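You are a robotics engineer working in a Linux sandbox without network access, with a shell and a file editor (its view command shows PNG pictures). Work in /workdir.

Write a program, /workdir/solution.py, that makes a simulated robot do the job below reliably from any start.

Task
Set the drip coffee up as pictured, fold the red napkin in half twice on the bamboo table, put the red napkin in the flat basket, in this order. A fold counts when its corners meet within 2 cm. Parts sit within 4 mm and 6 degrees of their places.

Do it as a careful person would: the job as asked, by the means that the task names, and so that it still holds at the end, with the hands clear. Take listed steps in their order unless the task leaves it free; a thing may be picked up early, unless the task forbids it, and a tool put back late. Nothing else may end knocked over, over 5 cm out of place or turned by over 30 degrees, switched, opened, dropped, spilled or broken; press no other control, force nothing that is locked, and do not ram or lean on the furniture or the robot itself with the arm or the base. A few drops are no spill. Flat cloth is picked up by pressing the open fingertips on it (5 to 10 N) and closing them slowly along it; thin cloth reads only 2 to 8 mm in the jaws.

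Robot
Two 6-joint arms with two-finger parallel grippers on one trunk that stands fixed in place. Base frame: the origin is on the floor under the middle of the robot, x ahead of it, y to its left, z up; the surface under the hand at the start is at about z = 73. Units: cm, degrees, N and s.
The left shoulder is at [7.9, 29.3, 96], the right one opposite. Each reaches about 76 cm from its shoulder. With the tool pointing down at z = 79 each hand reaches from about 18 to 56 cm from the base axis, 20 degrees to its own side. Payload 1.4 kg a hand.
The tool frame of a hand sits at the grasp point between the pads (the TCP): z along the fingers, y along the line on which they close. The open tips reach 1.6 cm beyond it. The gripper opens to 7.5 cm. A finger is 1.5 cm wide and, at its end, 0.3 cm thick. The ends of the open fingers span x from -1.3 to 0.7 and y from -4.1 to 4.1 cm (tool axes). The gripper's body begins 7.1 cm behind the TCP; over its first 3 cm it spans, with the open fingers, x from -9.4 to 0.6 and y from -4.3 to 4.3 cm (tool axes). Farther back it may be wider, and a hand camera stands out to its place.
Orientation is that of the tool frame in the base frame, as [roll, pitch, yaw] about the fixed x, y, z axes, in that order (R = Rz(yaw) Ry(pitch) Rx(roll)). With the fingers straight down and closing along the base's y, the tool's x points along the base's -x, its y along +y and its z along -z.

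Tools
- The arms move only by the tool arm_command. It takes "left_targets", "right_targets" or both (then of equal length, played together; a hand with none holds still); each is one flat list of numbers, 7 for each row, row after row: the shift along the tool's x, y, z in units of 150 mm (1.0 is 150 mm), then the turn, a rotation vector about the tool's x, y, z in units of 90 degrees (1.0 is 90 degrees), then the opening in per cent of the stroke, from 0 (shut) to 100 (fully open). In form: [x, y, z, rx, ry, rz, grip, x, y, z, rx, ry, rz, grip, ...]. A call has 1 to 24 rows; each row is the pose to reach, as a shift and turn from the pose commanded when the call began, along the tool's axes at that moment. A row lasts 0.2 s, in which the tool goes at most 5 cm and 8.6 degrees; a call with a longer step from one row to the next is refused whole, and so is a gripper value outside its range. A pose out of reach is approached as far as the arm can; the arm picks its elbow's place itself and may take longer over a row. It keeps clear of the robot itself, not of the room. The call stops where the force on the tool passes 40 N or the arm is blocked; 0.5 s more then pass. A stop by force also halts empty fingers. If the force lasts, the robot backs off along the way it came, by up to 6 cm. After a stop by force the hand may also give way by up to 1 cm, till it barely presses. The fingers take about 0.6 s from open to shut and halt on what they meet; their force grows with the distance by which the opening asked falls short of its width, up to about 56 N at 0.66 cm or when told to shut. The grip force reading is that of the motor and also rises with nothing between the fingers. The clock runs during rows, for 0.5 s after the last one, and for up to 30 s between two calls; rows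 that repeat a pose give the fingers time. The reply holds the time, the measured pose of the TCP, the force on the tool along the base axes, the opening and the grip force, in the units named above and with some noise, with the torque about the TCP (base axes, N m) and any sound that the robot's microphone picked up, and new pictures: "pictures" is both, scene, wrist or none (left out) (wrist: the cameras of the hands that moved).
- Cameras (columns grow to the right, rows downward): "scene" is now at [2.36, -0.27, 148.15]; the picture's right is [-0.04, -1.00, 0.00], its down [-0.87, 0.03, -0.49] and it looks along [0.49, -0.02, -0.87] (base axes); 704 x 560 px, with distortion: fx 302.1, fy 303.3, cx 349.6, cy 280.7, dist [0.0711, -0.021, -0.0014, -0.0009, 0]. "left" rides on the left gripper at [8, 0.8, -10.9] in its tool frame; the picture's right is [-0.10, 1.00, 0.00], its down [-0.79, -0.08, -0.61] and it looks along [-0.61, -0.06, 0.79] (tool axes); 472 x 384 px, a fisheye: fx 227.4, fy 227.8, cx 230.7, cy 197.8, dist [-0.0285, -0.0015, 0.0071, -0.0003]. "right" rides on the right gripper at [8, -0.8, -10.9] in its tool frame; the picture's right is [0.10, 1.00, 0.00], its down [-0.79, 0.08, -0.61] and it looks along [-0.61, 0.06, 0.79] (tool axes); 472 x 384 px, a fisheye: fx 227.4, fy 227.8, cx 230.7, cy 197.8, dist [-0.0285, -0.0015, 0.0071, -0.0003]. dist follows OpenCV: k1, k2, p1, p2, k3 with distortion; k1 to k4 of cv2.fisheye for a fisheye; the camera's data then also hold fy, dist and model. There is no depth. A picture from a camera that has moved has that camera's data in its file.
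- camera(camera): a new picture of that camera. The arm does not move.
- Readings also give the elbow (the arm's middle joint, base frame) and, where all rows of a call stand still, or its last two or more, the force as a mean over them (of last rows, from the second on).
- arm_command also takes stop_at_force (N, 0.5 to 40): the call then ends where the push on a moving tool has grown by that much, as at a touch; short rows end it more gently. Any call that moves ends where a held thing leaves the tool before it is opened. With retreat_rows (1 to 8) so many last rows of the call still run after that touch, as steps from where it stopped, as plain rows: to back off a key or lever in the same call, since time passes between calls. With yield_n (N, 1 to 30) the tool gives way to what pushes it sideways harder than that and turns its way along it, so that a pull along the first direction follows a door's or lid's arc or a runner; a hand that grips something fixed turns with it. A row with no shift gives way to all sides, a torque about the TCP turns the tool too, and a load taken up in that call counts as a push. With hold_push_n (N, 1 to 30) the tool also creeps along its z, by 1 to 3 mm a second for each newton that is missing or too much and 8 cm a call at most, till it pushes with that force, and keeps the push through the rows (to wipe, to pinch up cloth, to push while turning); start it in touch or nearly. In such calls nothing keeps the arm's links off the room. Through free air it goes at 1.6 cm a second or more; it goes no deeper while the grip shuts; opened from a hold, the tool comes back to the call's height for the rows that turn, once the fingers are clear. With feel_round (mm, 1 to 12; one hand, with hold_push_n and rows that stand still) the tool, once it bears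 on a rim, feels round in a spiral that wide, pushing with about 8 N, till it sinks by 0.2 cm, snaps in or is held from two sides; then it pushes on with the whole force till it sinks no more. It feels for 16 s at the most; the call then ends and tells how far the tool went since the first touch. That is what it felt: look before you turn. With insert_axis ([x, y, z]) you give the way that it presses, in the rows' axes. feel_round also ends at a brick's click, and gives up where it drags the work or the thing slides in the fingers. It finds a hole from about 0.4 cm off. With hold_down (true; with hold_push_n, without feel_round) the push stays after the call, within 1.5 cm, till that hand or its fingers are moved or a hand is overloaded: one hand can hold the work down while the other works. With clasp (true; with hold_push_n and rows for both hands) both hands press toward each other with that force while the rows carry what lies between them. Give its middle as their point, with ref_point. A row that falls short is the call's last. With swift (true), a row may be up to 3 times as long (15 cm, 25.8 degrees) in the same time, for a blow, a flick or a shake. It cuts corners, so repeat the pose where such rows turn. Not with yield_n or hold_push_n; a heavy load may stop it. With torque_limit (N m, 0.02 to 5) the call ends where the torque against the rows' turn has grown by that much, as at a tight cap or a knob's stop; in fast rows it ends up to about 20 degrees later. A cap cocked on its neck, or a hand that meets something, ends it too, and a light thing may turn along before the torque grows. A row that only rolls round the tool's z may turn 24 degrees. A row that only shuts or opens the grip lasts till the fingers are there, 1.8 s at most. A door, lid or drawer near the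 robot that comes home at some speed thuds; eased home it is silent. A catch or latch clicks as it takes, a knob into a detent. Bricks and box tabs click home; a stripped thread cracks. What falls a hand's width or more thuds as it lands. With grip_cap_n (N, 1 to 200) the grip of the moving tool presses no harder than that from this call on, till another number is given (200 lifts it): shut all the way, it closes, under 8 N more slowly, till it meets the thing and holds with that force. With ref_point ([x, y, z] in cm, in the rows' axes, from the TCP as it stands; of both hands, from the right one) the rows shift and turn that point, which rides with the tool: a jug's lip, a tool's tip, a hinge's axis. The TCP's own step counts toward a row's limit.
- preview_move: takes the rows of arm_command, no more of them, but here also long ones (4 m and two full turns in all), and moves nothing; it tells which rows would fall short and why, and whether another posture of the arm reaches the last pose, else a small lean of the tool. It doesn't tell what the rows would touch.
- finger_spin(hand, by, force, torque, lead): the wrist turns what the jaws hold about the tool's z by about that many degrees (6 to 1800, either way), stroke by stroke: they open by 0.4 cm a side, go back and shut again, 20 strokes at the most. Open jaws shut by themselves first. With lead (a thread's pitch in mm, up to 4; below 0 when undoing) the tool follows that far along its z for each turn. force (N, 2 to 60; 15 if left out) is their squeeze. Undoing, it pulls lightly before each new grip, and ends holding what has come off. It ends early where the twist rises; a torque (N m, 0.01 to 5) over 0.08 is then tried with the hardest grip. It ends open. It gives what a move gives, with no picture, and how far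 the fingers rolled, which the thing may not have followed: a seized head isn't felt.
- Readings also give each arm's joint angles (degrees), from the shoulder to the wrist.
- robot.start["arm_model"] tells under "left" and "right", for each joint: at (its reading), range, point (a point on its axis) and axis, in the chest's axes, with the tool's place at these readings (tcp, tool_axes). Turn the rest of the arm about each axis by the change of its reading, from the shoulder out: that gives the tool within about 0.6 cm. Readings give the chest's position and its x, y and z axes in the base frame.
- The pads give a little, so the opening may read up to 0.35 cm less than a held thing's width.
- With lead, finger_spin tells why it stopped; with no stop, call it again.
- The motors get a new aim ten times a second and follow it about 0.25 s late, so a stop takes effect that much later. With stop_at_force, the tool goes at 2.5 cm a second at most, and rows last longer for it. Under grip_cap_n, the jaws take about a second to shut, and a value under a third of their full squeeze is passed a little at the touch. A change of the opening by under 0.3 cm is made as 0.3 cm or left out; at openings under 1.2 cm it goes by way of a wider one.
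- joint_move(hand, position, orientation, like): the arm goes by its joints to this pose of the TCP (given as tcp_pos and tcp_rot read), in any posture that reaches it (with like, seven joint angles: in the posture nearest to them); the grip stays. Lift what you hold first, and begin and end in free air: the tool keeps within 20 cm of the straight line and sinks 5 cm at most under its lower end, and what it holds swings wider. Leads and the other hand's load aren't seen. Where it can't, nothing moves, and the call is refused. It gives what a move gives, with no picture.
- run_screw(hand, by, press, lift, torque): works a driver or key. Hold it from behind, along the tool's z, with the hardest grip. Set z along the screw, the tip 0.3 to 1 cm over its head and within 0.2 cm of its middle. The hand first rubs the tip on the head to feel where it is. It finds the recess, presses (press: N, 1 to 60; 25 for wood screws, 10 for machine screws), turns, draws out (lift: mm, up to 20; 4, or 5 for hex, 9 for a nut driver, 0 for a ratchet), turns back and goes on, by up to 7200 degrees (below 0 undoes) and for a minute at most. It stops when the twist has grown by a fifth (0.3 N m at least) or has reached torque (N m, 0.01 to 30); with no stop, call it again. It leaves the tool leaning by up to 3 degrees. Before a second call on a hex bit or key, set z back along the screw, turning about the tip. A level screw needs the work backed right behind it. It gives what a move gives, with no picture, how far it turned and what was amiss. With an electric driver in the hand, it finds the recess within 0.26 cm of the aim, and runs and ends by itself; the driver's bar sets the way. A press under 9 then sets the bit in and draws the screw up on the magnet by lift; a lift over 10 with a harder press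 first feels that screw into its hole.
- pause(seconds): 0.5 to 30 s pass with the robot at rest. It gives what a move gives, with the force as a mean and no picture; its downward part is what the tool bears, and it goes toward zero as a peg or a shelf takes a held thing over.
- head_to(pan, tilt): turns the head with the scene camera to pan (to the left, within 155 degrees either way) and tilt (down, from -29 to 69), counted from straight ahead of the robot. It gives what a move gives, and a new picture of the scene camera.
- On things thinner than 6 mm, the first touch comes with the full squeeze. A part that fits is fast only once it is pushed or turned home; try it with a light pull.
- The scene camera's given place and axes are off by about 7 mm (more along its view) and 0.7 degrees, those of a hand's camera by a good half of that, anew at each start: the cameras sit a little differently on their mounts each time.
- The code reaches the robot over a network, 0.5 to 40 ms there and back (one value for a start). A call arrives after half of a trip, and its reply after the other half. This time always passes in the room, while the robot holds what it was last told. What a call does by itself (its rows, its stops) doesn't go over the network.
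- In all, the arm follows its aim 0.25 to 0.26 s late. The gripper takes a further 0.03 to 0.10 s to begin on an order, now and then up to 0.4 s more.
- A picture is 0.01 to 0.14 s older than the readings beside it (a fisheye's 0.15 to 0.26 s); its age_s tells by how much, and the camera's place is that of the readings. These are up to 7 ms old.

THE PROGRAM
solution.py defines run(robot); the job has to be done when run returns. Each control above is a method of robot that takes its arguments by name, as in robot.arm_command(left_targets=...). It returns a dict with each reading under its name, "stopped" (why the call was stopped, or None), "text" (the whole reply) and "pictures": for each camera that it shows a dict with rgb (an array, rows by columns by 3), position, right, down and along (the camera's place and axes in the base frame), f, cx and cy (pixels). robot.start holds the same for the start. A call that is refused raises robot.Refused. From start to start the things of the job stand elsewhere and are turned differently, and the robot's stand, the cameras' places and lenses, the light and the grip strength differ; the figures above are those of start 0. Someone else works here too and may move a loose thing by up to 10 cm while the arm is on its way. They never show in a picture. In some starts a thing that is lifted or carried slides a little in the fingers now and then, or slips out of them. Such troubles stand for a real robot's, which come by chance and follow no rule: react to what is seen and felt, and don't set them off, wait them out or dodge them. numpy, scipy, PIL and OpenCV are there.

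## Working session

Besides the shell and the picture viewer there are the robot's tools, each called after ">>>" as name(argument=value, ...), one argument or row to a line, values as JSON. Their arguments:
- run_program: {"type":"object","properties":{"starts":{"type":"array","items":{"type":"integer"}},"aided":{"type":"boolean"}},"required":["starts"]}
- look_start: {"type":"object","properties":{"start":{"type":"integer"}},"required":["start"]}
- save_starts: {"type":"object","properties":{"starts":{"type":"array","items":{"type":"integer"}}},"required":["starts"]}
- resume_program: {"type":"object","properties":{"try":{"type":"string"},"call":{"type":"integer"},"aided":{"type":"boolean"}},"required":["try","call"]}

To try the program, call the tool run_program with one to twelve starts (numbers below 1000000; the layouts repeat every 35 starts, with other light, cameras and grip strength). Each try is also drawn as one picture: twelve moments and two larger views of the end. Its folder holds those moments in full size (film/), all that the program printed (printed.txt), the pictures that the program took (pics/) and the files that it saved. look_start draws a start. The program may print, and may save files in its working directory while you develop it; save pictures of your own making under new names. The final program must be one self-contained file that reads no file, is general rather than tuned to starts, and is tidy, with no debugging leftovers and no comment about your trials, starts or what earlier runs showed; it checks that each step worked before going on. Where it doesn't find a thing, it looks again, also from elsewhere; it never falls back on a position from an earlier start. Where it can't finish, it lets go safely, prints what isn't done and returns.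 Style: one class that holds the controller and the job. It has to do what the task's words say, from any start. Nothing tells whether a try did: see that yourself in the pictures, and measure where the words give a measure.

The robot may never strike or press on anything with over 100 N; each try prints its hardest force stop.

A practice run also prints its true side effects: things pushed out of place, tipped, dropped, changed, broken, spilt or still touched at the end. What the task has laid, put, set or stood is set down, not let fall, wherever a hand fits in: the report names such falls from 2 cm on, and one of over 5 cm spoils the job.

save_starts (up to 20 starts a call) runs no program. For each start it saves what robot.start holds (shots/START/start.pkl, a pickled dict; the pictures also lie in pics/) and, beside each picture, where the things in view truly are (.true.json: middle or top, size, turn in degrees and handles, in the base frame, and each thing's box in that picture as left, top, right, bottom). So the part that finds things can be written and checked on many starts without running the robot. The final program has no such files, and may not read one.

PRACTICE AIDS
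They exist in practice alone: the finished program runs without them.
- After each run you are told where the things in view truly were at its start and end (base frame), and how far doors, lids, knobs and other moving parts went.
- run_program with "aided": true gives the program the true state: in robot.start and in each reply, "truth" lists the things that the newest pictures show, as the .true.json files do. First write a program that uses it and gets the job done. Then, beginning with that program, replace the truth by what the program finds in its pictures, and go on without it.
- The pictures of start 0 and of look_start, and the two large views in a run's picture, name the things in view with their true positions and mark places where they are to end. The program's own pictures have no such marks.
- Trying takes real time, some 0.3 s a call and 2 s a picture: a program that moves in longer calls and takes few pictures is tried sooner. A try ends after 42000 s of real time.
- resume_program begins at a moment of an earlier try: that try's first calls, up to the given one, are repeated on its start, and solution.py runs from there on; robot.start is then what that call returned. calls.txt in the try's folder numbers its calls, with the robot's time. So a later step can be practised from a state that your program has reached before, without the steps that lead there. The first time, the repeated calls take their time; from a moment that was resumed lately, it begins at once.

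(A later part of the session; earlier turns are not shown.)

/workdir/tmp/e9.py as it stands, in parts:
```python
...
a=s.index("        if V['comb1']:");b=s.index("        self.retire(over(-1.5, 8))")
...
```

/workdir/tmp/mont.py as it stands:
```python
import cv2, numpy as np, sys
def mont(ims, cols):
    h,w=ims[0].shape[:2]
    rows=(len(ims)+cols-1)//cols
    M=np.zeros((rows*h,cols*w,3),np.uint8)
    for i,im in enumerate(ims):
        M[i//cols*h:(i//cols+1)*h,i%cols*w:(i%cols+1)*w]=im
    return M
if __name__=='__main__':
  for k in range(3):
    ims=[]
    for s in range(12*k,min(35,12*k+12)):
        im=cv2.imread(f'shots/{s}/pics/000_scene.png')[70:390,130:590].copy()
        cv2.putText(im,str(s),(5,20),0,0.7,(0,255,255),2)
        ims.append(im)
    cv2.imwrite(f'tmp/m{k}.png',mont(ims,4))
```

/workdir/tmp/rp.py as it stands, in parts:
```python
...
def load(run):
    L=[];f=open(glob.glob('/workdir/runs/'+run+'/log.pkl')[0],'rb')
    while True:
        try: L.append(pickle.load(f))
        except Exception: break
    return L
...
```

```bash
cd /workdir/tmp; cat sm.py; python3 sm.py 038 F1 opn smo F2; python3 sm.py 037 F1 opn smo F2
```

```text
# sm.py RUN [tags]: per start, offsets (along, out, z) in the packet's own frame: 0-3, 1-2, 2-3
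from rp import *
for d in sorted(glob.glob('/workdir/runs/'+sys.argv[1]+'*')):
    L=load(d.split('/')[-1]);o=open(d+'/out.txt').read();k=d.split('start')[-1];print(k,o.split('\n')[0][:90],[l[3:50] for l in o.split('\n') if l[:2]=='>>'][:8],o.split('\n')[-4][14:70] if 'Traceback' in o else '')
    S={};last=None
    for e in L:
        t=e['state']['truth'].get('red napkin');w=e['where'].split('>');w[0]={'draw_into_basket':'stow'}.get(w[0],w[0])
        if not t or t['lies_open']>.9: continue
        if 'survey' in w:
            if last: S[{'first_fold':'F1','second_fold':'F2','stow':'END'}[last]]=e
            last=None
        elif w[0] in('first_fold','second_fold','stow'): last=w[0]
        if 'survey' in w: pass
        elif w[0].startswith('second') and w[-1]=='smooth' and e['cam']=='left': S.setdefault('opn',e)
        elif w[0].startswith('second') and 'smooth' in w and w[-1]=='rise' and e['cam']=='left': S.setdefault('smo',e)
        elif w[0]=='stow' and w[-1]=='rise': S['pin']=e
    for tag,e in S.items():
        if len(sys.argv)>2 and tag not in sys.argv[2:]: continue
        t=e['state']['truth']['red napkin'];C=np.array(t['own_corners']);f=lambda v:'%4.1f,%4.1f,%4.1f'%tuple(v@R)
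        a=heading(C[3]-C[2]) if tag=='F1' else heading((C[3]+C[0])/2-t['centre'])-45;R=turn(2,a)[:3,:3]
        print('   %-3s#%d a%3.0f 0-3 %s | 1-2 %s'%(tag,e['i'],a,f(C[0]-C[3]),f(C[1]-C[2])),'' if tag=='F1' else '| 2-3 %s MAX %.1f xy %.1f'%(f(C[2]-C[3]),norm(C[:,None]-C,axis=2).max(),norm(C[:,None,:2]-C[:,:2],axis=2).max()))
770 {} ['the fingers did not catch the napkin', 'Done.'] 
   F1 #157 a  9 0-3  0.3,-1.2, 0.1 | 1-2  0.9,-1.6, 0.3 
   F2 #203 a 20 0-3  0.6,-0.0, 0.1 | 1-2  0.5, 1.0, 0.0 | 2-3  1.1, 0.2, 0.2 MAX 2.0 xy 2.0
   opn#198 a 19 0-3  0.5, 0.0, 0.0 | 1-2  1.8, 0.7,-2.3 | 2-3 -0.3, 0.2, 2.3 MAX 3.0 xy 2.0
   smo#201 a 20 0-3  0.6,-0.0, 0.1 | 1-2  0.5, 1.0, 0.0 | 2-3  1.1, 0.2, 0.2 MAX 2.0 xy 2.0
772 {'inset3': 4.5} ['the napkin does not lie in the basket', 'Not done: putting the napkin in the basket'] 
   F1 #110 a 10 0-3  0.1,-1.5, 0.1 | 1-2  1.1,-1.4, 0.2 
   opn#137 a 24 0-3  0.7, 0.1, 0.0 | 1-2  1.0, 0.2,-0.6 | 2-3 -0.4,-0.0, 0.7 MAX 1.4 xy 1.2
   smo#140 a 27 0-3  2.1,-0.8, 0.0 | 1-2  0.3, 0.6,-0.3 | 2-3  2.7,-1.8, 0.3 MAX 3.2 xy 3.2
   F2 #142 a 27 0-3  2.1,-0.8, 0.0 | 1-2  0.3, 0.6,-0.3 | 2-3  2.7,-1.8, 0.3 MAX 3.2 xy 3.2
773 {'deep3': 7.2, 'iron': 0} ['the fingers did not catch the napkin', 'the napkin does not lie in the basket', 'Not done: putting the napkin in the basket'] 
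   F1 #120 a  9 0-3  0.4,-0.8, 0.4 | 1-2  1.0,-1.3, 0.3 
   F2 #166 a 15 0-3  0.5,-0.0, 0.1 | 1-2  0.6, 1.5,-0.4 | 2-3  0.8,-0.2, 0.5 MAX 1.9 xy 1.9
   opn#161 a 13 0-3  0.5,-0.0, 0.1 | 1-2  0.7, 1.7,-0.9 | 2-3  0.6,-0.6, 1.0 MAX 2.0 xy 1.8
   smo#164 a 15 0-3  0.5,-0.0, 0.1 | 1-2  0.6, 1.5,-0.4 | 2-3  0.8,-0.2, 0.5 MAX 1.9 xy 1.9
776 {'gap3': 6.5, 'deep3': 9.5, 'iron': 0} ['Done.'] 
   F1 #109 a 11 0-3  0.9,-1.9, 0.6 | 1-2  1.2,-1.1, 0.4 
   opn#136 a 14 0-3  0.8,-0.3, 0.0 | 1-2  1.0, 0.7,-0.2 | 2-3 -0.4,-1.2, 0.5 MAX 1.6 xy 1.5
   smo#139 a 15 0-3  0.8,-0.2, 0.0 | 1-2  0.8,-0.0,-0.1 | 2-3 -0.1,-0.5, 0.2 MAX 1.0 xy 0.9
   F2 #141 a 15 0-3  0.8,-0.2, 0.0 | 1-2  0.8,-0.0,-0.1 | 2-3 -0.1,-0.5, 0.2 MAX 1.0 xy 0.9
777 {} ['the tumbler has been moved', 'Done.'] 
   F1 #139 a 13 0-3 -0.4,-0.6, 0.1 | 1-2  0.9,-1.0, 0.5 
   opn#166 a 30 0-3 -0.2,-0.4, 0.1 | 1-2  5.9, 1.8,-3.9 | 2-3 -5.2,-1.6, 3.9 MAX 7.3 xy 6.2
   smo#169 a 31 0-3 -0.2,-0.3, 0.1 | 1-2 -0.7, 1.8, 0.0 | 2-3  1.7,-1.4, 0.0 MAX 2.2 xy 2.2
   F2 #171 a 31 0-3 -0.2,-0.3, 0.1 | 1-2 -0.7, 1.8, 0.0 | 2-3  1.7,-1.4, 0.0 MAX 2.2 xy 2.2
778 {'inset3': 4.5} ['the lid does not go into its place', 'the napkin does not lie in the basket', 'Not done: putting the napkin in the basket'] 
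   F1 #189 a  8 0-3 -0.1,-1.1, 0.2 | 1-2  0.8,-1.8, 0.2 
   opn#216 a 12 0-3  0.0,-0.3, 0.0 | 1-2  0.9,-2.8, 2.1 | 2-3 -1.3, 0.7, 1.6 MAX 4.3 xy 3.0
   smo#219 a 14 0-3  0.1,-0.2, 0.0 | 1-2  2.3,-2.4, 1.5 | 2-3 -0.6, 1.0, 0.0 MAX 3.7 xy 3.3
   F2 #221 a 14 0-3  0.1,-0.2, 0.0 | 1-2  2.3,-2.4, 1.5 | 2-3 -0.6, 1.0, 0.0 MAX 3.7 xy 3.3
779 {'deep3': 7.2, 'iron': 0} ['the napkin does not lie in the basket', 'Not done: putting the napkin in the basket'] 
   F1 #115 a  9 0-3  0.1,-0.8, 0.9 | 1-2  1.0,-1.4, 0.3 
   opn#142 a 14 0-3  0.7,-0.1, 0.0 | 1-2  1.4, 0.9,-0.5 | 2-3 -0.6,-0.7, 0.7 MAX 1.7 xy 1.6
   smo#145 a 16 0-3  0.8, 0.1, 0.0 | 1-2  0.1, 0.9,-1.0 | 2-3  0.9,-0.6, 1.2 MAX 1.6 xy 1.0
   F2 #147 a 16 0-3  0.8, 0.1, 0.0 | 1-2  0.1, 0.9,-1.0 | 2-3  0.9,-0.6, 1.2 MAX 1.6 xy 1.0
783 {'gap3': 6.5, 'deep3': 9.5, 'iron': 0} ['Done.'] 
   F1 #105 a  9 0-3 -0.2,-0.8, 0.1 | 1-2  0.6,-2.4, 0.5 
   opn#132 a 20 0-3 -0.1, 0.3, 0.2 | 1-2  4.4,-3.2,-1.2 | 2-3 -2.4, 0.6, 1.2 MAX 5.6 xy 5.4
   smo#135 a 21 0-3 -0.1, 0.3, 0.1 | 1-2  2.8,-1.6,-1.2 | 2-3 -0.6,-0.2, 1.2 MAX 3.5 xy 3.2
   F2 #137 a 21 0-3 -0.1, 0.3, 0.1 | 1-2  2.8,-1.6,-1.2 | 2-3 -0.6,-0.2, 1.2 MAX 3.5 xy 3.2
786 {} ['the napkin does not lie in the basket', 'Not done: putting the napkin in the basket'] 
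   F1 #104 a 12 0-3  1.0,-1.9, 0.6 | 1-2  1.6,-0.3, 0.4 
   opn#131 a 16 0-3  1.3,-0.5, 0.0 | 1-2  1.0, 2.2,-0.1 | 2-3  0.3,-1.4, 0.6 MAX 2.4 xy 2.4
   smo#134 a 17 0-3  1.3,-0.4, 0.0 | 1-2 -1.1, 3.5, 0.6 | 2-3  2.4,-2.6, 0.0 MAX 3.7 xy 3.7
   F2 #136 a 17 0-3  1.3,-0.4, 0.0 | 1-2 -1.1, 3.5, 0.6 | 2-3  2.4,-2.6, 0.0 MAX 3.7 xy 3.7
792 {'inset3': 4.5} ['the napkin does not lie in the basket', 'Not done: putting the napkin in the basket'] 
   F1 #151 a  9 0-3  0.1,-1.3, 0.2 | 1-2  1.1,-2.1, 0.2 
   opn#178 a 11 0-3 -0.2, 0.0, 0.1 | 1-2  2.9,-1.4,-0.9 | 2-3 -1.9, 1.1, 0.9 MAX 3.3 xy 3.2
   smo#181 a 13 0-3 -0.1, 0.0, 0.1 | 1-2  3.2,-1.6,-0.4 | 2-3 -1.6, 1.3, 0.6 MAX 3.6 xy 3.6
   F2 #183 a 13 0-3 -0.1, 0.0, 0.1 | 1-2  3.2,-1.6,-0.4 | 2-3 -1.6, 1.3, 0.6 MAX 3.6 xy 3.6
796 {'deep3': 7.2, 'iron': 0} ['the phin slipped out of the fingers', 'the phin has been moved', 'the phin slipped out of the fingers', 'the napkin does not lie in the basket', 'Not done: putting the napkin in the basket'] 
   F1 #128 a  7 0-3 -0.5,-0.1, 1.1 | 1-2  2.2,-0.5, 1.9 
   opn#155 a 16 0-3  0.1, 0.4, 1.0 | 1-2  3.2, 0.4,-0.8 | 2-3 -2.1,-0.0, 0.8 MAX 3.4 xy 3.3
   smo#158 a 18 0-3  0.4, 0.6, 0.4 | 1-2  2.6,-0.1,-0.7 | 2-3 -0.5, 0.5, 0.7 MAX 2.7 xy 2.6
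   F2 #160 a 18 0-3  0.4, 0.6, 0.4 | 1-2  2.6,-0.1,-0.7 | 2-3 -0.5, 0.5, 0.7 MAX 2.7 xy 2.6
799 {'gap3': 6.5, 'deep3': 9.5, 'iron': 0} ['the phin slipped out of the fingers', 'the press is not between the fingers', 'Done.'] 
   F1 #145 a  7 0-3 -0.7,-3.2, 0.1 | 1-2  2.2, 0.3, 0.4 
   opn#172 a 15 0-3  0.0,-3.3, 0.0 | 1-2  2.7, 1.9,-1.8 | 2-3 -2.8, 0.3, 2.2 MAX 5.5 xy 5.4
   smo#175 a 17 0-3  0.1,-3.4, 0.0 | 1-2 -1.5, 1.4, 0.0 | 2-3  0.9, 1.3, 0.7 MAX 6.1 xy 6.1
   F2 #177 a 17 0-3  0.1,-3.4, 0.0 | 1-2 -1.5, 1.4, 0.0 | 2-3  0.9, 1.3, 0.7 MAX 6.1 xy 6.1
735 {'coffee': 0} ['the napkin does not lie fit for folding', 'the napkin does not lie fit for folding', 'the napkin does not lie fit for folding', 'the napkin does not lie fit for folding', 'the napkin does not lie fit for folding', 'the napkin does not lie fit for folding', 'Not done: folding the napkin, putting the napki'] 
   F1 #30 a 23 0-3  2.2,-5.7,-1.0 | 1-2 15.5, 0.1, 2.4 
736 {'coffee': 0, 'low1': 2, 'way1': ((8, 6.5), (3, 3.2)), 'fore2': 4.5} ["the napkin's corner is not where it was", "the napkin's corner is not where it was", "the napkin's corner is not where it was", "the napkin's corner is not where it was", "the napkin's corner is not where it was", "the napkin's corner is not where it was", 'Not done: putting the napkin in the basket'] 
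   F1 #30 a  9 0-3  0.9,-2.3, 0.6 | 1-2  1.5,-1.4, 0.3 
   opn#57 a 10 0-3  0.8,-1.3, 0.0 | 1-2  0.2, 0.5,-1.4 | 2-3 -0.2,-0.3, 1.5 MAX 2.1 xy 1.7
   smo#60 a 13 0-3  0.8,-1.2, 0.0 | 1-2 -1.1, 0.8, 0.1 | 2-3  1.1,-0.5, 0.0 MAX 1.7 xy 1.7
   F2 #62 a 13 0-3  0.8,-1.2, 0.0 | 1-2 -1.1, 0.8, 0.1 | 2-3  1.1,-0.5, 0.0 MAX 1.7 xy 1.7
737 {'coffee': 0, 'low1': 2, 'way1': ((8, 6.5), (3, 3.2)), 'inset3': 4.5} ["the napkin's corner is not where it was", "the napkin's corner is not where it was", "the napkin's corner is not where it was", "the napkin's corner is not where it was", "the napkin's corner is not where it was", '                                              ^'] upt: cap
   F1 #30 a  9 0-3  1.1,-2.5, 0.6 | 1-2  2.1,-1.3, 0.5 
   opn#57 a 33 0-3  1.7,-2.0, 0.0 | 1-2 -1.1,-0.9,-1.4 | 2-3 -0.6,-0.8, 2.4 MAX 3.5 xy 3.4
   smo#60 a 36 0-3  1.7,-1.6, 0.0 | 1-2 -2.4,-1.0, 0.1 | 2-3  0.6,-0.6, 0.3 MAX 3.5 xy 3.4
   F2 #62 a 36 0-3  1.7,-1.6, 0.0 | 1-2 -2.4,-1.0, 0.1 | 2-3  0.6,-0.6, 0.3 MAX 3.5 xy 3.4
740 {'coffee': 0, 'low1': 2, 'way1': ((8, 6.5), (3, 3.2)), 'fore2': 4.5, 'inset3': 4.5} ['the napkin does not lie in the basket', '                                              ^'] upt: cap
   F1 #30 a 13 0-3  0.5,-2.6, 0.6 | 1-2  1.2,-1.8, 0.1 
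   opn#57 a 16 0-3  0.9,-1.9, 0.1 | 1-2  1.4,-1.0,-0.6 | 2-3 -1.2,-0.3, 1.1 MAX 2.9 xy 2.7
   smo#60 a 18 0-3  0.9,-1.8, 0.0 | 1-2  0.9,-0.9,-0.2 | 2-3 -1.0, 0.4, 0.3 MAX 2.9 xy 2.9
   F2 #62 a 18 0-3  0.9,-1.8, 0.0 | 1-2  0.9,-0.9,-0.2 | 2-3 -1.0, 0.4, 0.3 MAX 2.9 xy 2.9
741 {'coffee': 0, 'low1': 2, 'way1': ((8, 6.5), (3, 3.2)), 'up1': 10, 'hold1': (5.4, 3.5), 'fo ["the napkin's corner is not where it was", "the napkin's corner is not where it was", "the napkin's corner is not where it was", "the napkin's corner is not where it was", "the napkin's corner is not where it was", "the napkin's corner is not where it was", 'Not done: putting the napkin in the basket'] 
   F1 #30 a 11 0-3  1.3,-4.4, 1.3 | 1-2  2.4,-1.6, 0.4 
   opn#57 a  6 0-3  1.7,-3.3, 0.3 | 1-2 -0.3,-0.4, 0.1 | 2-3  0.2,-0.7, 0.6 MAX 3.7 xy 3.7
   smo#60 a  8 0-3  1.8,-3.3, 0.1 | 1-2 -0.8,-0.5, 0.2 | 2-3  0.9,-0.6, 0.1 MAX 3.7 xy 3.7
   F2 #62 a  8 0-3  1.8,-3.3, 0.1 | 1-2 -0.8,-0.5, 0.2 | 2-3  0.9,-0.6, 0.1 MAX 3.7 xy 3.7
742 {'coffee': 0, 'low1': 2, 'way1': ((8, 6.5), (3, 3.2)), 'up1': 10, 'hold1': (5.4, 3.5), 'fo ["the napkin's corner is not where it was", "the napkin's corner is not where it was", "the napkin's corner is not where it was", "the napkin's corner is not where it was", "the napkin's corner is not where it was", "the napkin's corner is not where it was", 'Not done: putting the napkin in the basket'] 
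   F1 #30 a 12 0-3  0.3,-3.1, 0.3 | 1-2  1.7,-1.2, 0.2 
   opn#57 a 15 0-3  0.4,-2.3, 0.0 | 1-2  2.9,-0.4,-0.9 | 2-3 -2.9, 0.5, 1.1 MAX 4.5 xy 4.3
   smo#60 a 17 0-3  0.5,-2.0, 0.0 | 1-2  0.1,-0.8,-0.7 | 2-3 -0.1, 1.3, 0.8 MAX 3.5 xy 3.4
   F2 #62 a 17 0-3  0.5,-2.0, 0.0 | 1-2  0.1,-0.8,-0.7 | 2-3 -0.1, 1.3, 0.8 MAX 3.5 xy 3.4
744 {'coffee': 0, 'fore2': 4.5, 'inset3': 4.5} ["the napkin's corner is not where it was", "the napkin's corner is not where it was", "the napkin's corner is not where it was", "the napkin's corner is not where it was", "the napkin's corner is not where it was", '                                              ^'] upt: cap
   F1 #30 a 11 0-3  1.0,-0.9, 0.2 | 1-2  1.6,-0.3, 0.3 
   opn#57 a 18 0-3  1.1,-0.1, 0.0 | 1-2  0.3, 2.2,-0.1 | 2-3 -0.0,-2.6, 1.6 MAX 3.2 xy 2.7
   smo#60 a 20 0-3  1.0, 0.1, 0.0 | 1-2 -0.0, 2.2, 0.3 | 2-3  0.4,-2.6, 0.6 MAX 2.8 xy 2.7
   F2 #62 a 20 0-3  1.0, 0.1, 0.0 | 1-2 -0.0, 2.2, 0.3 | 2-3  0.4,-2.6, 0.6 MAX 2.8 xy 2.7
747 {'coffee': 0, 'inset3': 4.5} ["the napkin's corner is not where it was", "the napkin's corner is not where it was", "the napkin's corner is not where it was", "the napkin's corner is not where it was", "the napkin's corner is not where it was", "the napkin's corner is not where it was", 'Not done: putting the napkin in the basket'] 
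   F1 #30 a  8 0-3  0.8,-1.1, 0.2 | 1-2  1.7,-0.2, 0.3 
   opn#57 a  9 0-3  1.0,-0.7, 0.0 | 1-2  0.0, 2.2, 0.2 | 2-3  0.5,-2.2, 0.9 MAX 2.4 xy 2.2
   smo#60 a 10 0-3  1.0,-0.6, 0.0 | 1-2 -0.3, 2.4, 0.4 | 2-3  0.9,-2.2, 0.4 MAX 2.4 xy 2.4
   F2 #62 a 10 0-3  1.0,-0.6, 0.0 | 1-2 -0.3, 2.4, 0.4 | 2-3  0.9,-2.2, 0.4 MAX 2.4 xy 2.4
751 {'coffee': 0, 'low1': 2, 'way1': ((8, 6.5), (3, 3.2))} ["the napkin's corner is not where it was", "the napkin's corner is not where it was", "the napkin's corner is not where it was", "the napkin's corner is not where it was", "the napkin's corner is not where it was", '                                              ^'] upt: cap
   F1 #30 a  9 0-3  0.7,-2.5, 0.4 | 1-2  1.3,-1.8, 0.3 
   opn#57 a 14 0-3  0.9,-1.9, 0.1 | 1-2  1.7, 0.6,-2.4 | 2-3 -1.9,-1.1, 2.5 MAX 3.8 xy 2.9
   smo#60 a 16 0-3  1.0,-1.7, 0.1 | 1-2  0.2,-0.3, 0.1 | 2-3 -0.5, 0.1, 0.0 MAX 2.4 xy 2.4
   F2 #62 a 16 0-3  1.0,-1.7, 0.1 | 1-2  0.2,-0.3, 0.1 | 2-3 -0.5, 0.1, 0.0 MAX 2.4 xy 2.4
752 {'coffee': 0, 'low1': 2, 'way1': ((8, 6.5), (3, 3.2)), 'up1': 10, 'hold1': (5.4, 3.5), 'in ["the napkin's corner is not where it was", "the napkin's corner is not where it was", "the napkin's corner is not where it was", "the napkin's corner is not where it was", "the napkin's corner is not where it was", "the napkin's corner is not where it was", 'Not done: putting the napkin in the basket'] 
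   F1 #30 a 11 0-3  0.1,-2.7, 1.0 | 1-2  1.3,-2.1, 0.3 
   opn#57 a 13 0-3  0.2,-1.4, 0.2 | 1-2  1.6,-1.7,-0.1 | 2-3 -0.3, 0.1, 0.5 MAX 2.3 xy 2.3
   smo#60 a 17 0-3  0.1,-1.3, 0.1 | 1-2  1.3,-2.0, 0.0 | 2-3 -0.0, 0.3, 0.0 MAX 2.3 xy 2.3
   F2 #62 a 17 0-3  0.1,-1.3, 0.1 | 1-2  1.3,-2.0, 0.0 | 2-3 -0.0, 0.3, 0.0 MAX 2.3 xy 2.3
756 {'coffee': 0, 'low1': 2, 'way1': ((8, 6.5), (3, 3.2)), 'up1': 10, 'hold1': (5.4, 3.5)} ["the napkin's corner is not where it was", "the napkin's corner is not where it was", "the napkin's corner is not where it was", "the napkin's corner is not where it was", "the napkin's corner is not where it was", "the napkin's corner is not where it was", 'Not done: putting the napkin in the basket'] 
   F1 #30 a  7 0-3 -1.4,-3.5, 2.5 | 1-2  1.3,-2.5, 0.2 
   opn#57 a 13 0-3  0.2,-2.6, 0.9 | 1-2  3.3,-1.7,-0.8 | 2-3 -1.7,-0.3, 2.1 MAX 3.8 xy 3.7
   smo#60 a 15 0-3  0.3,-2.4, 0.1 | 1-2  0.6,-1.8,-0.8 | 2-3  1.1,-0.0, 0.8 MAX 2.6 xy 2.6
   F2 #62 a 15 0-3  0.3,-2.4, 0.1 | 1-2  0.6,-1.8,-0.8 | 2-3  1.1,-0.0, 0.8 MAX 2.6 xy 2.6
758 {'coffee': 0, 'fore2': 4.5} ['the arm did not get to where it was sent', "the napkin's corner is not where it was", "the napkin's corner is not where it was", "the napkin's corner is not where it was", "the napkin's corner is not where it was", "the napkin's corner is not where it was", "the napkin's corner is not where it was", 'Not done: putting the napkin in the basket'] 
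   F1 #30 a  9 0-3  1.1,-2.2, 0.4 | 1-2  2.9,-1.1, 1.8 
   opn#57 a  2 0-3  1.6,-1.6, 0.2 | 1-2  0.9, 0.9,-1.0 | 2-3 -1.0,-1.2, 1.5 MAX 2.9 xy 2.6
   smo#60 a  5 0-3  1.6,-1.0, 0.1 | 1-2  0.0, 1.2,-0.5 | 2-3 -0.1,-1.1, 1.1 MAX 2.1 xy 2.1
   F2 #62 a  5 0-3  1.6,-1.0, 0.1 | 1-2  0.0, 1.2,-0.5 | 2-3 -0.1,-1.1, 1.1 MAX 2.1 xy 2.1
```

```bash
cd /workdir/tmp; cat h3.py f2.py mock.py rp.py; python3 - <<'E'
import json,glob
f=sorted(glob.glob('/workdir/shots/0/*.true.json')+glob.glob('/workdir/shots/0/*/*.true.json'))
print(f)
for t in json.load(open(f[-1])) if isinstance(json.load(open(f[-1])),list) else json.load(open(f[-1])).values():
    if 'napkin' in str(t)[:200]: print(t)
E
```

```text
# time series of corner offsets through fold 2 in the strip's frame (u along, v left)
from rp import *
for r in sys.argv[1:]:
    L=load(r.replace('_','_start'));i0=next(i for i,e in enumerate(L) if e['where'].startswith('second'))
    C=np.array(L[i0-1]['state']['truth']['red napkin']['own_corners']);R=turn(2,heading(C[3]-C[2]))[:3,:3];O=C[2]*[1,1,0]+[0,0,73];print(r);last=None
    for e in L[i0-1:]:
        if e['where'].startswith(('stow','draw','slide')): break
        C=(np.array(e['state']['truth']['red napkin']['own_corners'])-O)@R
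        if last is not None and abs(C-last).max()<.25: continue
        last=C;f=lambda v:'%5.1f%5.1f%5.1f'%tuple(v);j=job(e)
        print('%4d %s %-14s 3:%s 0-3:%s | 2:%s 1-2:%s | L%s R%s'%(e['i'],e['cam'][0],e['where'].split('>')[-1][:14],f(C[3]),f(C[0]-C[3]),f(C[2]),f(C[1]-C[2]),*[f((carry(j.tool(h),TIPS)-O)@R) for h in SIDE]))
# f2.py cam tags runs : pictures of fold 2 by tag
from rp import *
cam=sys.argv[1];ims=[]
for run in sys.argv[3:]:
    L=[e for e in load(run.replace('_','_start')) if e['where'].startswith(sys.argv[2].split(':')[0]) and e['cam'][0]==cam]
    for i in sys.argv[2].split(':')[1].split(','):
        e=L[int(i)];im=pic(e)['rgb'][...,::-1][60:260,85:385][::-1,::-1].copy()
        cv2.putText(im,'%s:%d %s'%(run[4:],e['i'],e['where'].split('>')[-1][:6]),(3,14),0,.5,(0,0,0),2);ims.append(im)
cv2.imwrite('/workdir/tmp/a.png',mont(ims,len(sys.argv[2].split(','))))
# kinematic dry run of the napkin steps on layouts: worst joint leeway, hand-hand room, clearance
import sys,traceback
from plan2 import *
import core,re
src=open('/workdir/tmp/x2.py').read();V=eval(re.search(r'^V=(.*)$',src,re.M)[1]);core.V=V
def rpy(T):
    R=T[:3,:3];return [np.degrees(np.arctan2(R[2,1],R[2,2])),np.degrees(-np.arcsin(R[2,0])),np.degrees(np.arctan2(R[1,0],R[0,0]))]
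class Fake:
    Refused=KeyError
    def __init__(s,P):
        s.P=P;s.T={h:tool_pose([22,-41*SIDE[h],100],-20*SIDE[h]) for h in SIDE};s.g={h:7.5 for h in SIDE};s.t=0;s.w={};s.start=s.rep();s.n=0
    def rep(s):
        r={'stopped':None,'text':'','clock':s.t,'pictures':{h:dict(position=[0,0,0],right=[1,0,0],down=[0,1,0],along=[0,0,1]) for h in (*SIDE,'scene')}}
        for h in SIDE: r.update({h+'_tcp_pos':s.T[h][:3,3],h+'_tcp_rot':rpy(s.T[h]),h+'_finger_gap':max(s.g[h],.2),h+'_joint angles':[0]*7,h+'_force':[0,0,0],h+'_moment':[0,0,0]})
        return r
    def arm_command(s,left_targets=None,right_targets=None,**o):
        R={h:np.reshape(t,(-1,7)) for h,t in (('left',left_targets),('right',right_targets)) if t};T0=dict(s.T);s.n+=1
        w='>'.join(f.name for f in traceback.extract_stack() if f.name in Job.__dict__ and f.name not in('play','glide','go'))
        for i in range(len(next(iter(R.values())))):
            s.t+=.2
            for h,r in R.items():
                T=T0[h]@twist(r[i,:6]*np.repeat([15,90],3));d=untwist(invert(s.T[h])@T)
                if 'hold_push_n' not in o: assert norm(d[:3])<5 and norm(d[3:])<8.6,(w,d)
                if 'hold_push_n' in o: T=T@shift(z=max(carry(T,TIPS)[2]-73.1,0)/-T[2,2])
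                s.T[h]=T;s.g[h]=r[i,6]*.075
                if V.get('vv') and h=='right' and 'second_fold>re' in w: print(w,carry(T,TIPS),np.array(rpy(T)),'%.1f %.1f'%(clearance([T],s.g[h],s.P,('table','basket')),room_between(s.T)),min(s.P,key=lambda n:clearance([T],s.g[h],{n:s.P[n]})))
                m=s.w.setdefault(w.split('>')[0],{})
                for k,v in ((h[0]+'lee',leeway(h,T)),(h[0]+'clr',clearance([T],s.g[h],s.P,('table','basket'))),('room',room_between(s.T))):
                    if v<m.get(k,(99,))[0]: m[k]=(v,w.split('>',1)[-1])
        return s.rep()
    def joint_move(s,**k): return s.rep()
    def head_to(s,**k): return s.rep()
class M(Job):
    def observe(s,*a): return set(FOUND)
    def spot_corner(s,h,f,*a): return np.zeros(3)
    spot_edges=spot_corner
    def lever(s,*a): return 0
    def find_napkin(s,yaw=0):
        s.survey();s.k=getattr(s,'k',-1)+1
        if s.k==0: return
        F=s.last[0];B=carry(F,[7,15,0])[0]-max(V['far'],s.edge+18)
        C=carry(F,[[0,15,0],[0,-15,0],[15,-15,0],[15,15,0]] if s.k==1 else [[0,15-B,0],[0,-B,0],[15,-B,0],[15,15-B,0]])
        if 'slide_napkin' in s.robot.w:
            x,y,_=s.slid;C=carry(flat_frame([x,y+5],0),CORNERS/2)
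        s.corners=cloth_corners(C,yaw)[0]
    def fit_open_napkin(s): s.put('napkin',flat_frame(s.corners.mean(0),0),[0]*6);s.last=strip_site(s.poses(),s.edge,s.corners[:,1].max()),0
    def pressed(s,f,*a): s.note_=getattr(s,'note_','')+' p'+str([s.tilts[h][:2].round() for h in f]).replace(' ','').replace('.','')
    def rise(s,hands,*a): s.slid=carry(s.tool('left'),TIPS) if list(hands)==['left'] else getattr(s,'slid',0);Job.rise(s,hands,*a)
    def open_toward(s,hands,*a): s.note_=getattr(s,'note_','')+' '+str([s.tilts[h].round() for h in hands]).replace(' ','').replace('.','');Job.open_toward(s,hands,*a)
def dry(k,steps=('first_fold','second_fold','slide_napkin','draw_into_basket'),v=False):
    P,C,edge=world(k);f=Fake(P);j=M(f);j.x[:]=0;j.missed=set();j.corners=C;j.edge=edge
    for n in FOUND: j.put(n,P[n],[0]*6)
    j.fixtures['card']=P['card'];out=''
    for st in steps:
        try: j.find_napkin(10*(st[:2] in('dr','sl')));getattr(j,st)()
        except Exception: traceback.print_exc();break
        out+=' | '+st[:3]+' '+' '.join('%s %.1f %s'%(k,*x) for k,x in f.w.get(st,{}).items() if x[0]<(2 if 'lee' in k else .3))
        if v and st[0]=='f': out+=' at %s th%.0f'%(j.last[0][:2,3],heading(j.last[0][:2,1]))
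    print(k,'t%.0f n%d'%(f.t,f.n),out,j.note_.replace('array',''),flush=True)
if __name__=='__main__':
    for a in sys.argv[1:]:
        if '=' in a: exec('V[%r]=%s'%tuple(a.split('=',1)))
        else: dry(int(a),v=True)
import pickle,cv2,numpy as np,sys,glob,copy
sys.path.insert(0,'/workdir/tmp')
import core as c
from core import *
from mont import mont
from shapefit import drawfit,NM
np.set_printoptions(precision=2,suppress=True,linewidth=170)
def load(run):
    L=[];f=open(glob.glob('/workdir/runs/'+run+'/log.pkl')[0],'rb')
    while True:
        try: L.append(pickle.load(f))
        except Exception: break
    return L
def pic(e): return dict(e['pic'],rgb=cv2.imdecode(e['png'],1))
def job(e):
    j=Job.__new__(Job);j.__dict__.update(copy.deepcopy(e['state']));j.pictures={};return j
def show(j,cam,sc=2,names=None):
    p=j.pictures[cam];P={n:j.pose(n) for n in j.anchor}
    return drawfit(p,p['rgb'],j.eye(cam),P,sc,names)
def crop(j,cam,name,im,sc,half=110,z=3):
    u=project(j.pictures[cam],carry(invert(j.eye(cam))@j.pose(name),[0,0,z]))
    x,y=int(u[0]*sc),int(u[1]*sc);h=int(half*sc)
    im=cv2.copyMakeBorder(im,h,h,h,h,0);return im[max(y,0):max(y,0)+2*h,max(x,0):max(x,0)+2*h]
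if __name__=='__main__':
    L=load(sys.argv[1]);name=sys.argv[2];ims=[];sc=float(sys.argv[3]);half=int(sys.argv[4])
    for a in sys.argv[5:]:
        raw=a.endswith('r');e=L[int(a.rstrip('r'))];j=job(e);j.observe(e['cam'],pic(e))
        im=show(j,e['cam'],sc,['basket'] if raw else None)
        if raw: im=cv2.resize(pic(e)['rgb'][...,::-1],None,fx=sc,fy=sc,interpolation=cv2.INTER_CUBIC)
        if name!='all': im=crop(j,e['cam'],name,im,sc,half)
        im=np.ascontiguousarray(im);cv2.putText(im,a,(5,20),0,.7,(0,255,255),2);ims.append(im)
    cv2.imwrite('/workdir/tmp/a.png',mont(ims,max(1,min(len(ims),1400//ims[0].shape[1]))))
['/workdir/shots/0/pics/000_left.true.json', '/workdir/shots/0/pics/000_right.true.json', '/workdir/shots/0/pics/000_scene.true.json']
```

```bash
cd /workdir/tmp; python3 - <<'E'
from rp import *
L=load('038_start776')
print(L[-1]['state']['truth']['red napkin'])
for e in L:
    if e['where'].startswith('second') and e['cam']=='left': print(e['i'],e['where'])
E
python3 f2.py l second:2,3,4,5,9,10,11,12 038_776 038_779 038_773 038_786; python3 -c "
import cv2;a=cv2.imread('/workdir/tmp/a.png');print(a.shape)"
```

```text
{'name': 'red napkin', 'centre': [43.1, -47.4, 75.0], 'corners': [[35.9, -49.6, 73.8], [49.6, -55.7, 74.2], [42.7, -33.0, 73.1], [39.1, -34.2, 75.0]], 'top_z': 78.8, 'own_corners': [[50.7, -45.5, 73.5], [50.4, -45.3, 73.9], [49.9, -45.5, 74.0], [42.7, -33.0, 73.1]], 'lies_open': 0.26}
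110 second_fold>pinch>travel
111 second_fold>pinch
112 second_fold>pinch
113 second_fold>pinch>pressed>pressed
114 second_fold>pinch
115 second_fold>pinch>rise
122 second_fold>lead
124 second_fold>lead
126 second_fold>lead
128 second_fold>lead
133 second_fold>lead
134 second_fold>open_toward
135 second_fold>lead
136 second_fold>smooth
137 second_fold>smooth>stroke>bear_down
138 second_fold>smooth>stroke
139 second_fold>smooth>stroke>rise
140 second_fold>retire>rise
(800, 2400, 3)
```

```bash
cd /workdir/tmp; python3 f2.py l second:2,3,4,5,10,12 038_776 038_779 038_773 038_786 038_778
```

```text
(no output)
```

View /workdir/tmp/a.png

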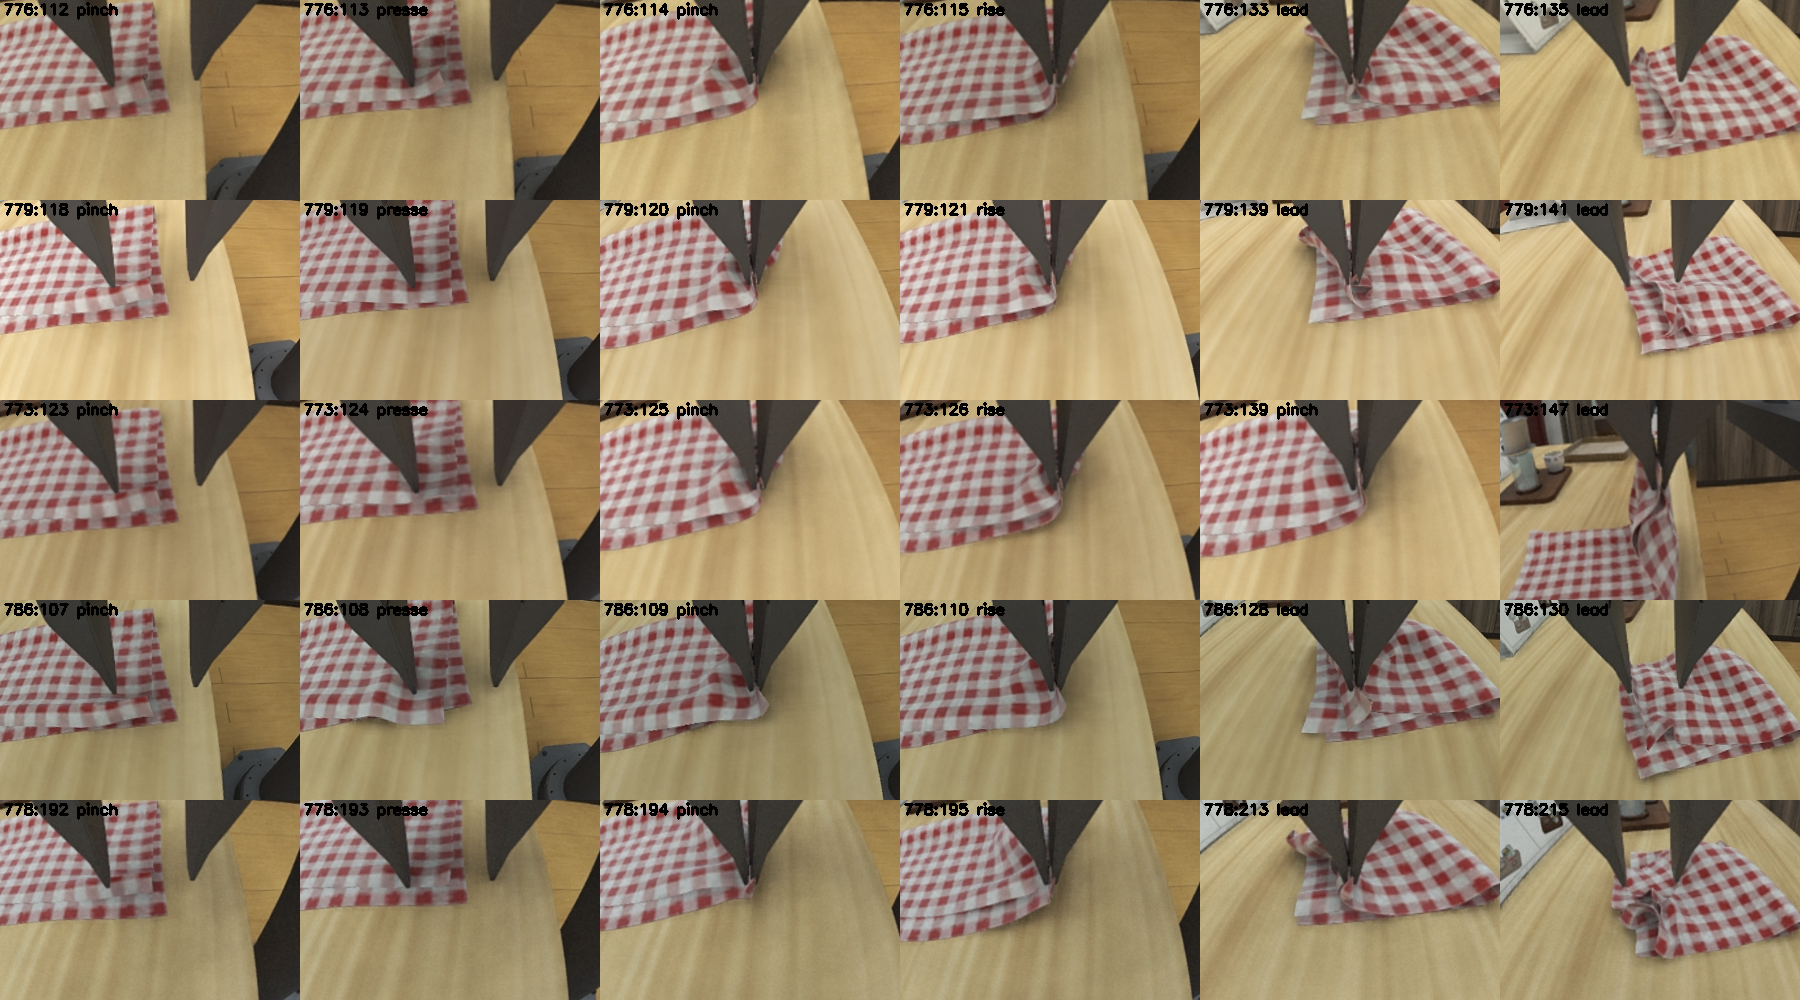

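```bash
cd /workdir; cp -r src tmp/src_v14; cat > solution.py <<'E'
import time
def run(robot):
    a=time.time()
    for _ in range(3): robot.pause(seconds=2)
    print('wall %.1f %.1f'%(a%10000,time.time()%10000))
E
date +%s | cut -c7-; head -20 runs/037_start744/calls.txt
```

```text
6200
1 4.5 s arm_command
2 7.2 s arm_command
3 8.2 s head_to
4 11.7 s head_to
5 13.1 s arm_command
6 17.8 s arm_command
7 18.7 s arm_command
8 24.0 s arm_command
9 24.7 s arm_command
10 26.9 s arm_command
11 28.9 s arm_command
12 29.9 s arm_command
13 31.2 s arm_command
14 33.7 s arm_command
15 35.2 s arm_command
16 36.7 s arm_command
17 38.2 s arm_command
18 39.8 s arm_command
19 41.3 s arm_command
20 42.8 s arm_command
```

>>> resume_program(
  try="037_start744",
  call=3,
  aided=true,
)

```text
start 744: the program ran to its end; ended at 16 s after 3 calls; force stops 0; side effects: none; picture: runs/039_start744/film.png
truly, at the start (base frame, cm): coffee server middle [64.5, -24.0, 73.9], turned -90.0 degrees; small tumbler middle [50.0, -13.8, 76.9], turned -97.0 degrees; phin cup middle [43.4, -23.8, 76.0], turned -170.0 degrees; phin press middle [40.1, -12.7, 75.0], turned -91.0 degrees; phin lid middle [52.5, -22.0, 74.5], turned -80.0 degrees; milk pot middle [40.1, -34.0, 75.3], turned -90.0 degrees; small tea cup middle [51.0, -32.2, 75.1], turned -83.0 degrees; red napkin middle [53.2, 6.3, 73.0], its own corners [[39.0, 23.4, 73.1], [36.3, -6.7, 73.1], [66.5, -10.1, 73.1], [69.2, 20.0, 73.1]], 100% lying open; bamboo table top [70.0, 21.5, 73.0], turned -90.0 degrees; guest basket top [54.0, -48.4, 73.4], turned -94.0 degrees; flat basket middle [54.0, -48.4, 74.2], turned -94.0 degrees
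truly, at the end (base frame, cm): coffee server middle [64.5, -24.0, 73.9], turned -90.0 degrees; small tumbler middle [50.0, -13.8, 76.9], turned -97.0 degrees; phin cup middle [43.4, -23.8, 76.0], turned -170.0 degrees; phin press middle [40.1, -12.7, 75.0], turned -91.0 degrees; phin lid middle [52.5, -22.0, 74.5], turned -80.0 degrees; milk pot middle [40.1, -34.0, 75.3], turned -90.0 degrees; small tea cup middle [51.0, -32.2, 75.1], turned -83.0 degrees; red napkin middle [53.2, 6.3, 73.0], its own corners [[39.0, 23.4, 73.1], [36.3, -6.7, 73.1], [66.5, -10.1, 73.1], [69.2, 20.0, 73.1]], 100% lying open; bamboo table top [70.0, 21.5, 73.0], turned -90.0 degrees; guest basket top [54.0, -48.4, 73.4], turned -94.0 degrees; flat basket middle [54.0, -48.4, 74.2], turned -94.0 degrees
wall 6374.3 6390.0
```

>>> resume_program(
  try="037_start747",
  call=3,
  aided=true,
)

```text
start 747: the program ran to its end; ended at 16 s after 3 calls; force stops 0; side effects: none; picture: runs/040_start747/film.png
truly, at the start (base frame, cm): coffee server middle [61.4, -17.6, 73.9], turned -85.0 degrees; small tumbler middle [43.5, -9.9, 76.9], turned 165.0 degrees; phin cup middle [38.9, -18.8, 76.0], turned 0.0 degrees; phin press middle [32.5, -11.2, 75.0], turned -7.0 degrees; phin lid middle [47.8, -19.0, 74.5], turned -90.0 degrees; milk pot middle [34.2, -27.9, 75.3], turned 20.0 degrees; small tea cup middle [43.3, -27.2, 75.1], turned -78.0 degrees; red napkin middle [48.7, 11.4, 73.0], its own corners [[33.3, 27.4, 73.1], [32.8, -2.9, 73.1], [63.2, -3.9, 73.1], [63.6, 26.3, 73.1]], 100% lying open; bamboo table top [65.0, 26.5, 73.0], turned -90.0 degrees; guest basket top [46.0, -42.3, 73.4], turned -90.0 degrees; flat basket middle [46.0,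 -42.3, 74.2], turned -90.0 degrees
truly, at the end (base frame, cm): coffee server middle [61.4, -17.6, 73.9], turned -85.0 degrees; small tumbler middle [43.5, -9.9, 76.9], turned 165.0 degrees; phin cup middle [38.9, -18.8, 76.0], turned 0.0 degrees; phin press middle [32.5, -11.2, 75.0], turned -7.0 degrees; phin lid middle [47.8, -19.0, 74.5], turned -90.0 degrees; milk pot middle [34.2, -27.9, 75.3], turned 20.0 degrees; small tea cup middle [43.3, -27.2, 75.1], turned -78.0 degrees; red napkin middle [48.7, 11.4, 73.0], its own corners [[33.3, 27.4, 73.1], [32.8, -2.9, 73.1], [63.2, -3.9, 73.1], [63.6, 26.3, 73.1]], 100% lying open; bamboo table top [65.0, 26.5, 73.0], turned -90.0 degrees; guest basket top [46.0, -42.3, 73.4], turned -90.0 degrees; flat basket middle [46.0, -42.3, 74.2], turned -90.0 degrees
wall 6478.4 6501.4
```

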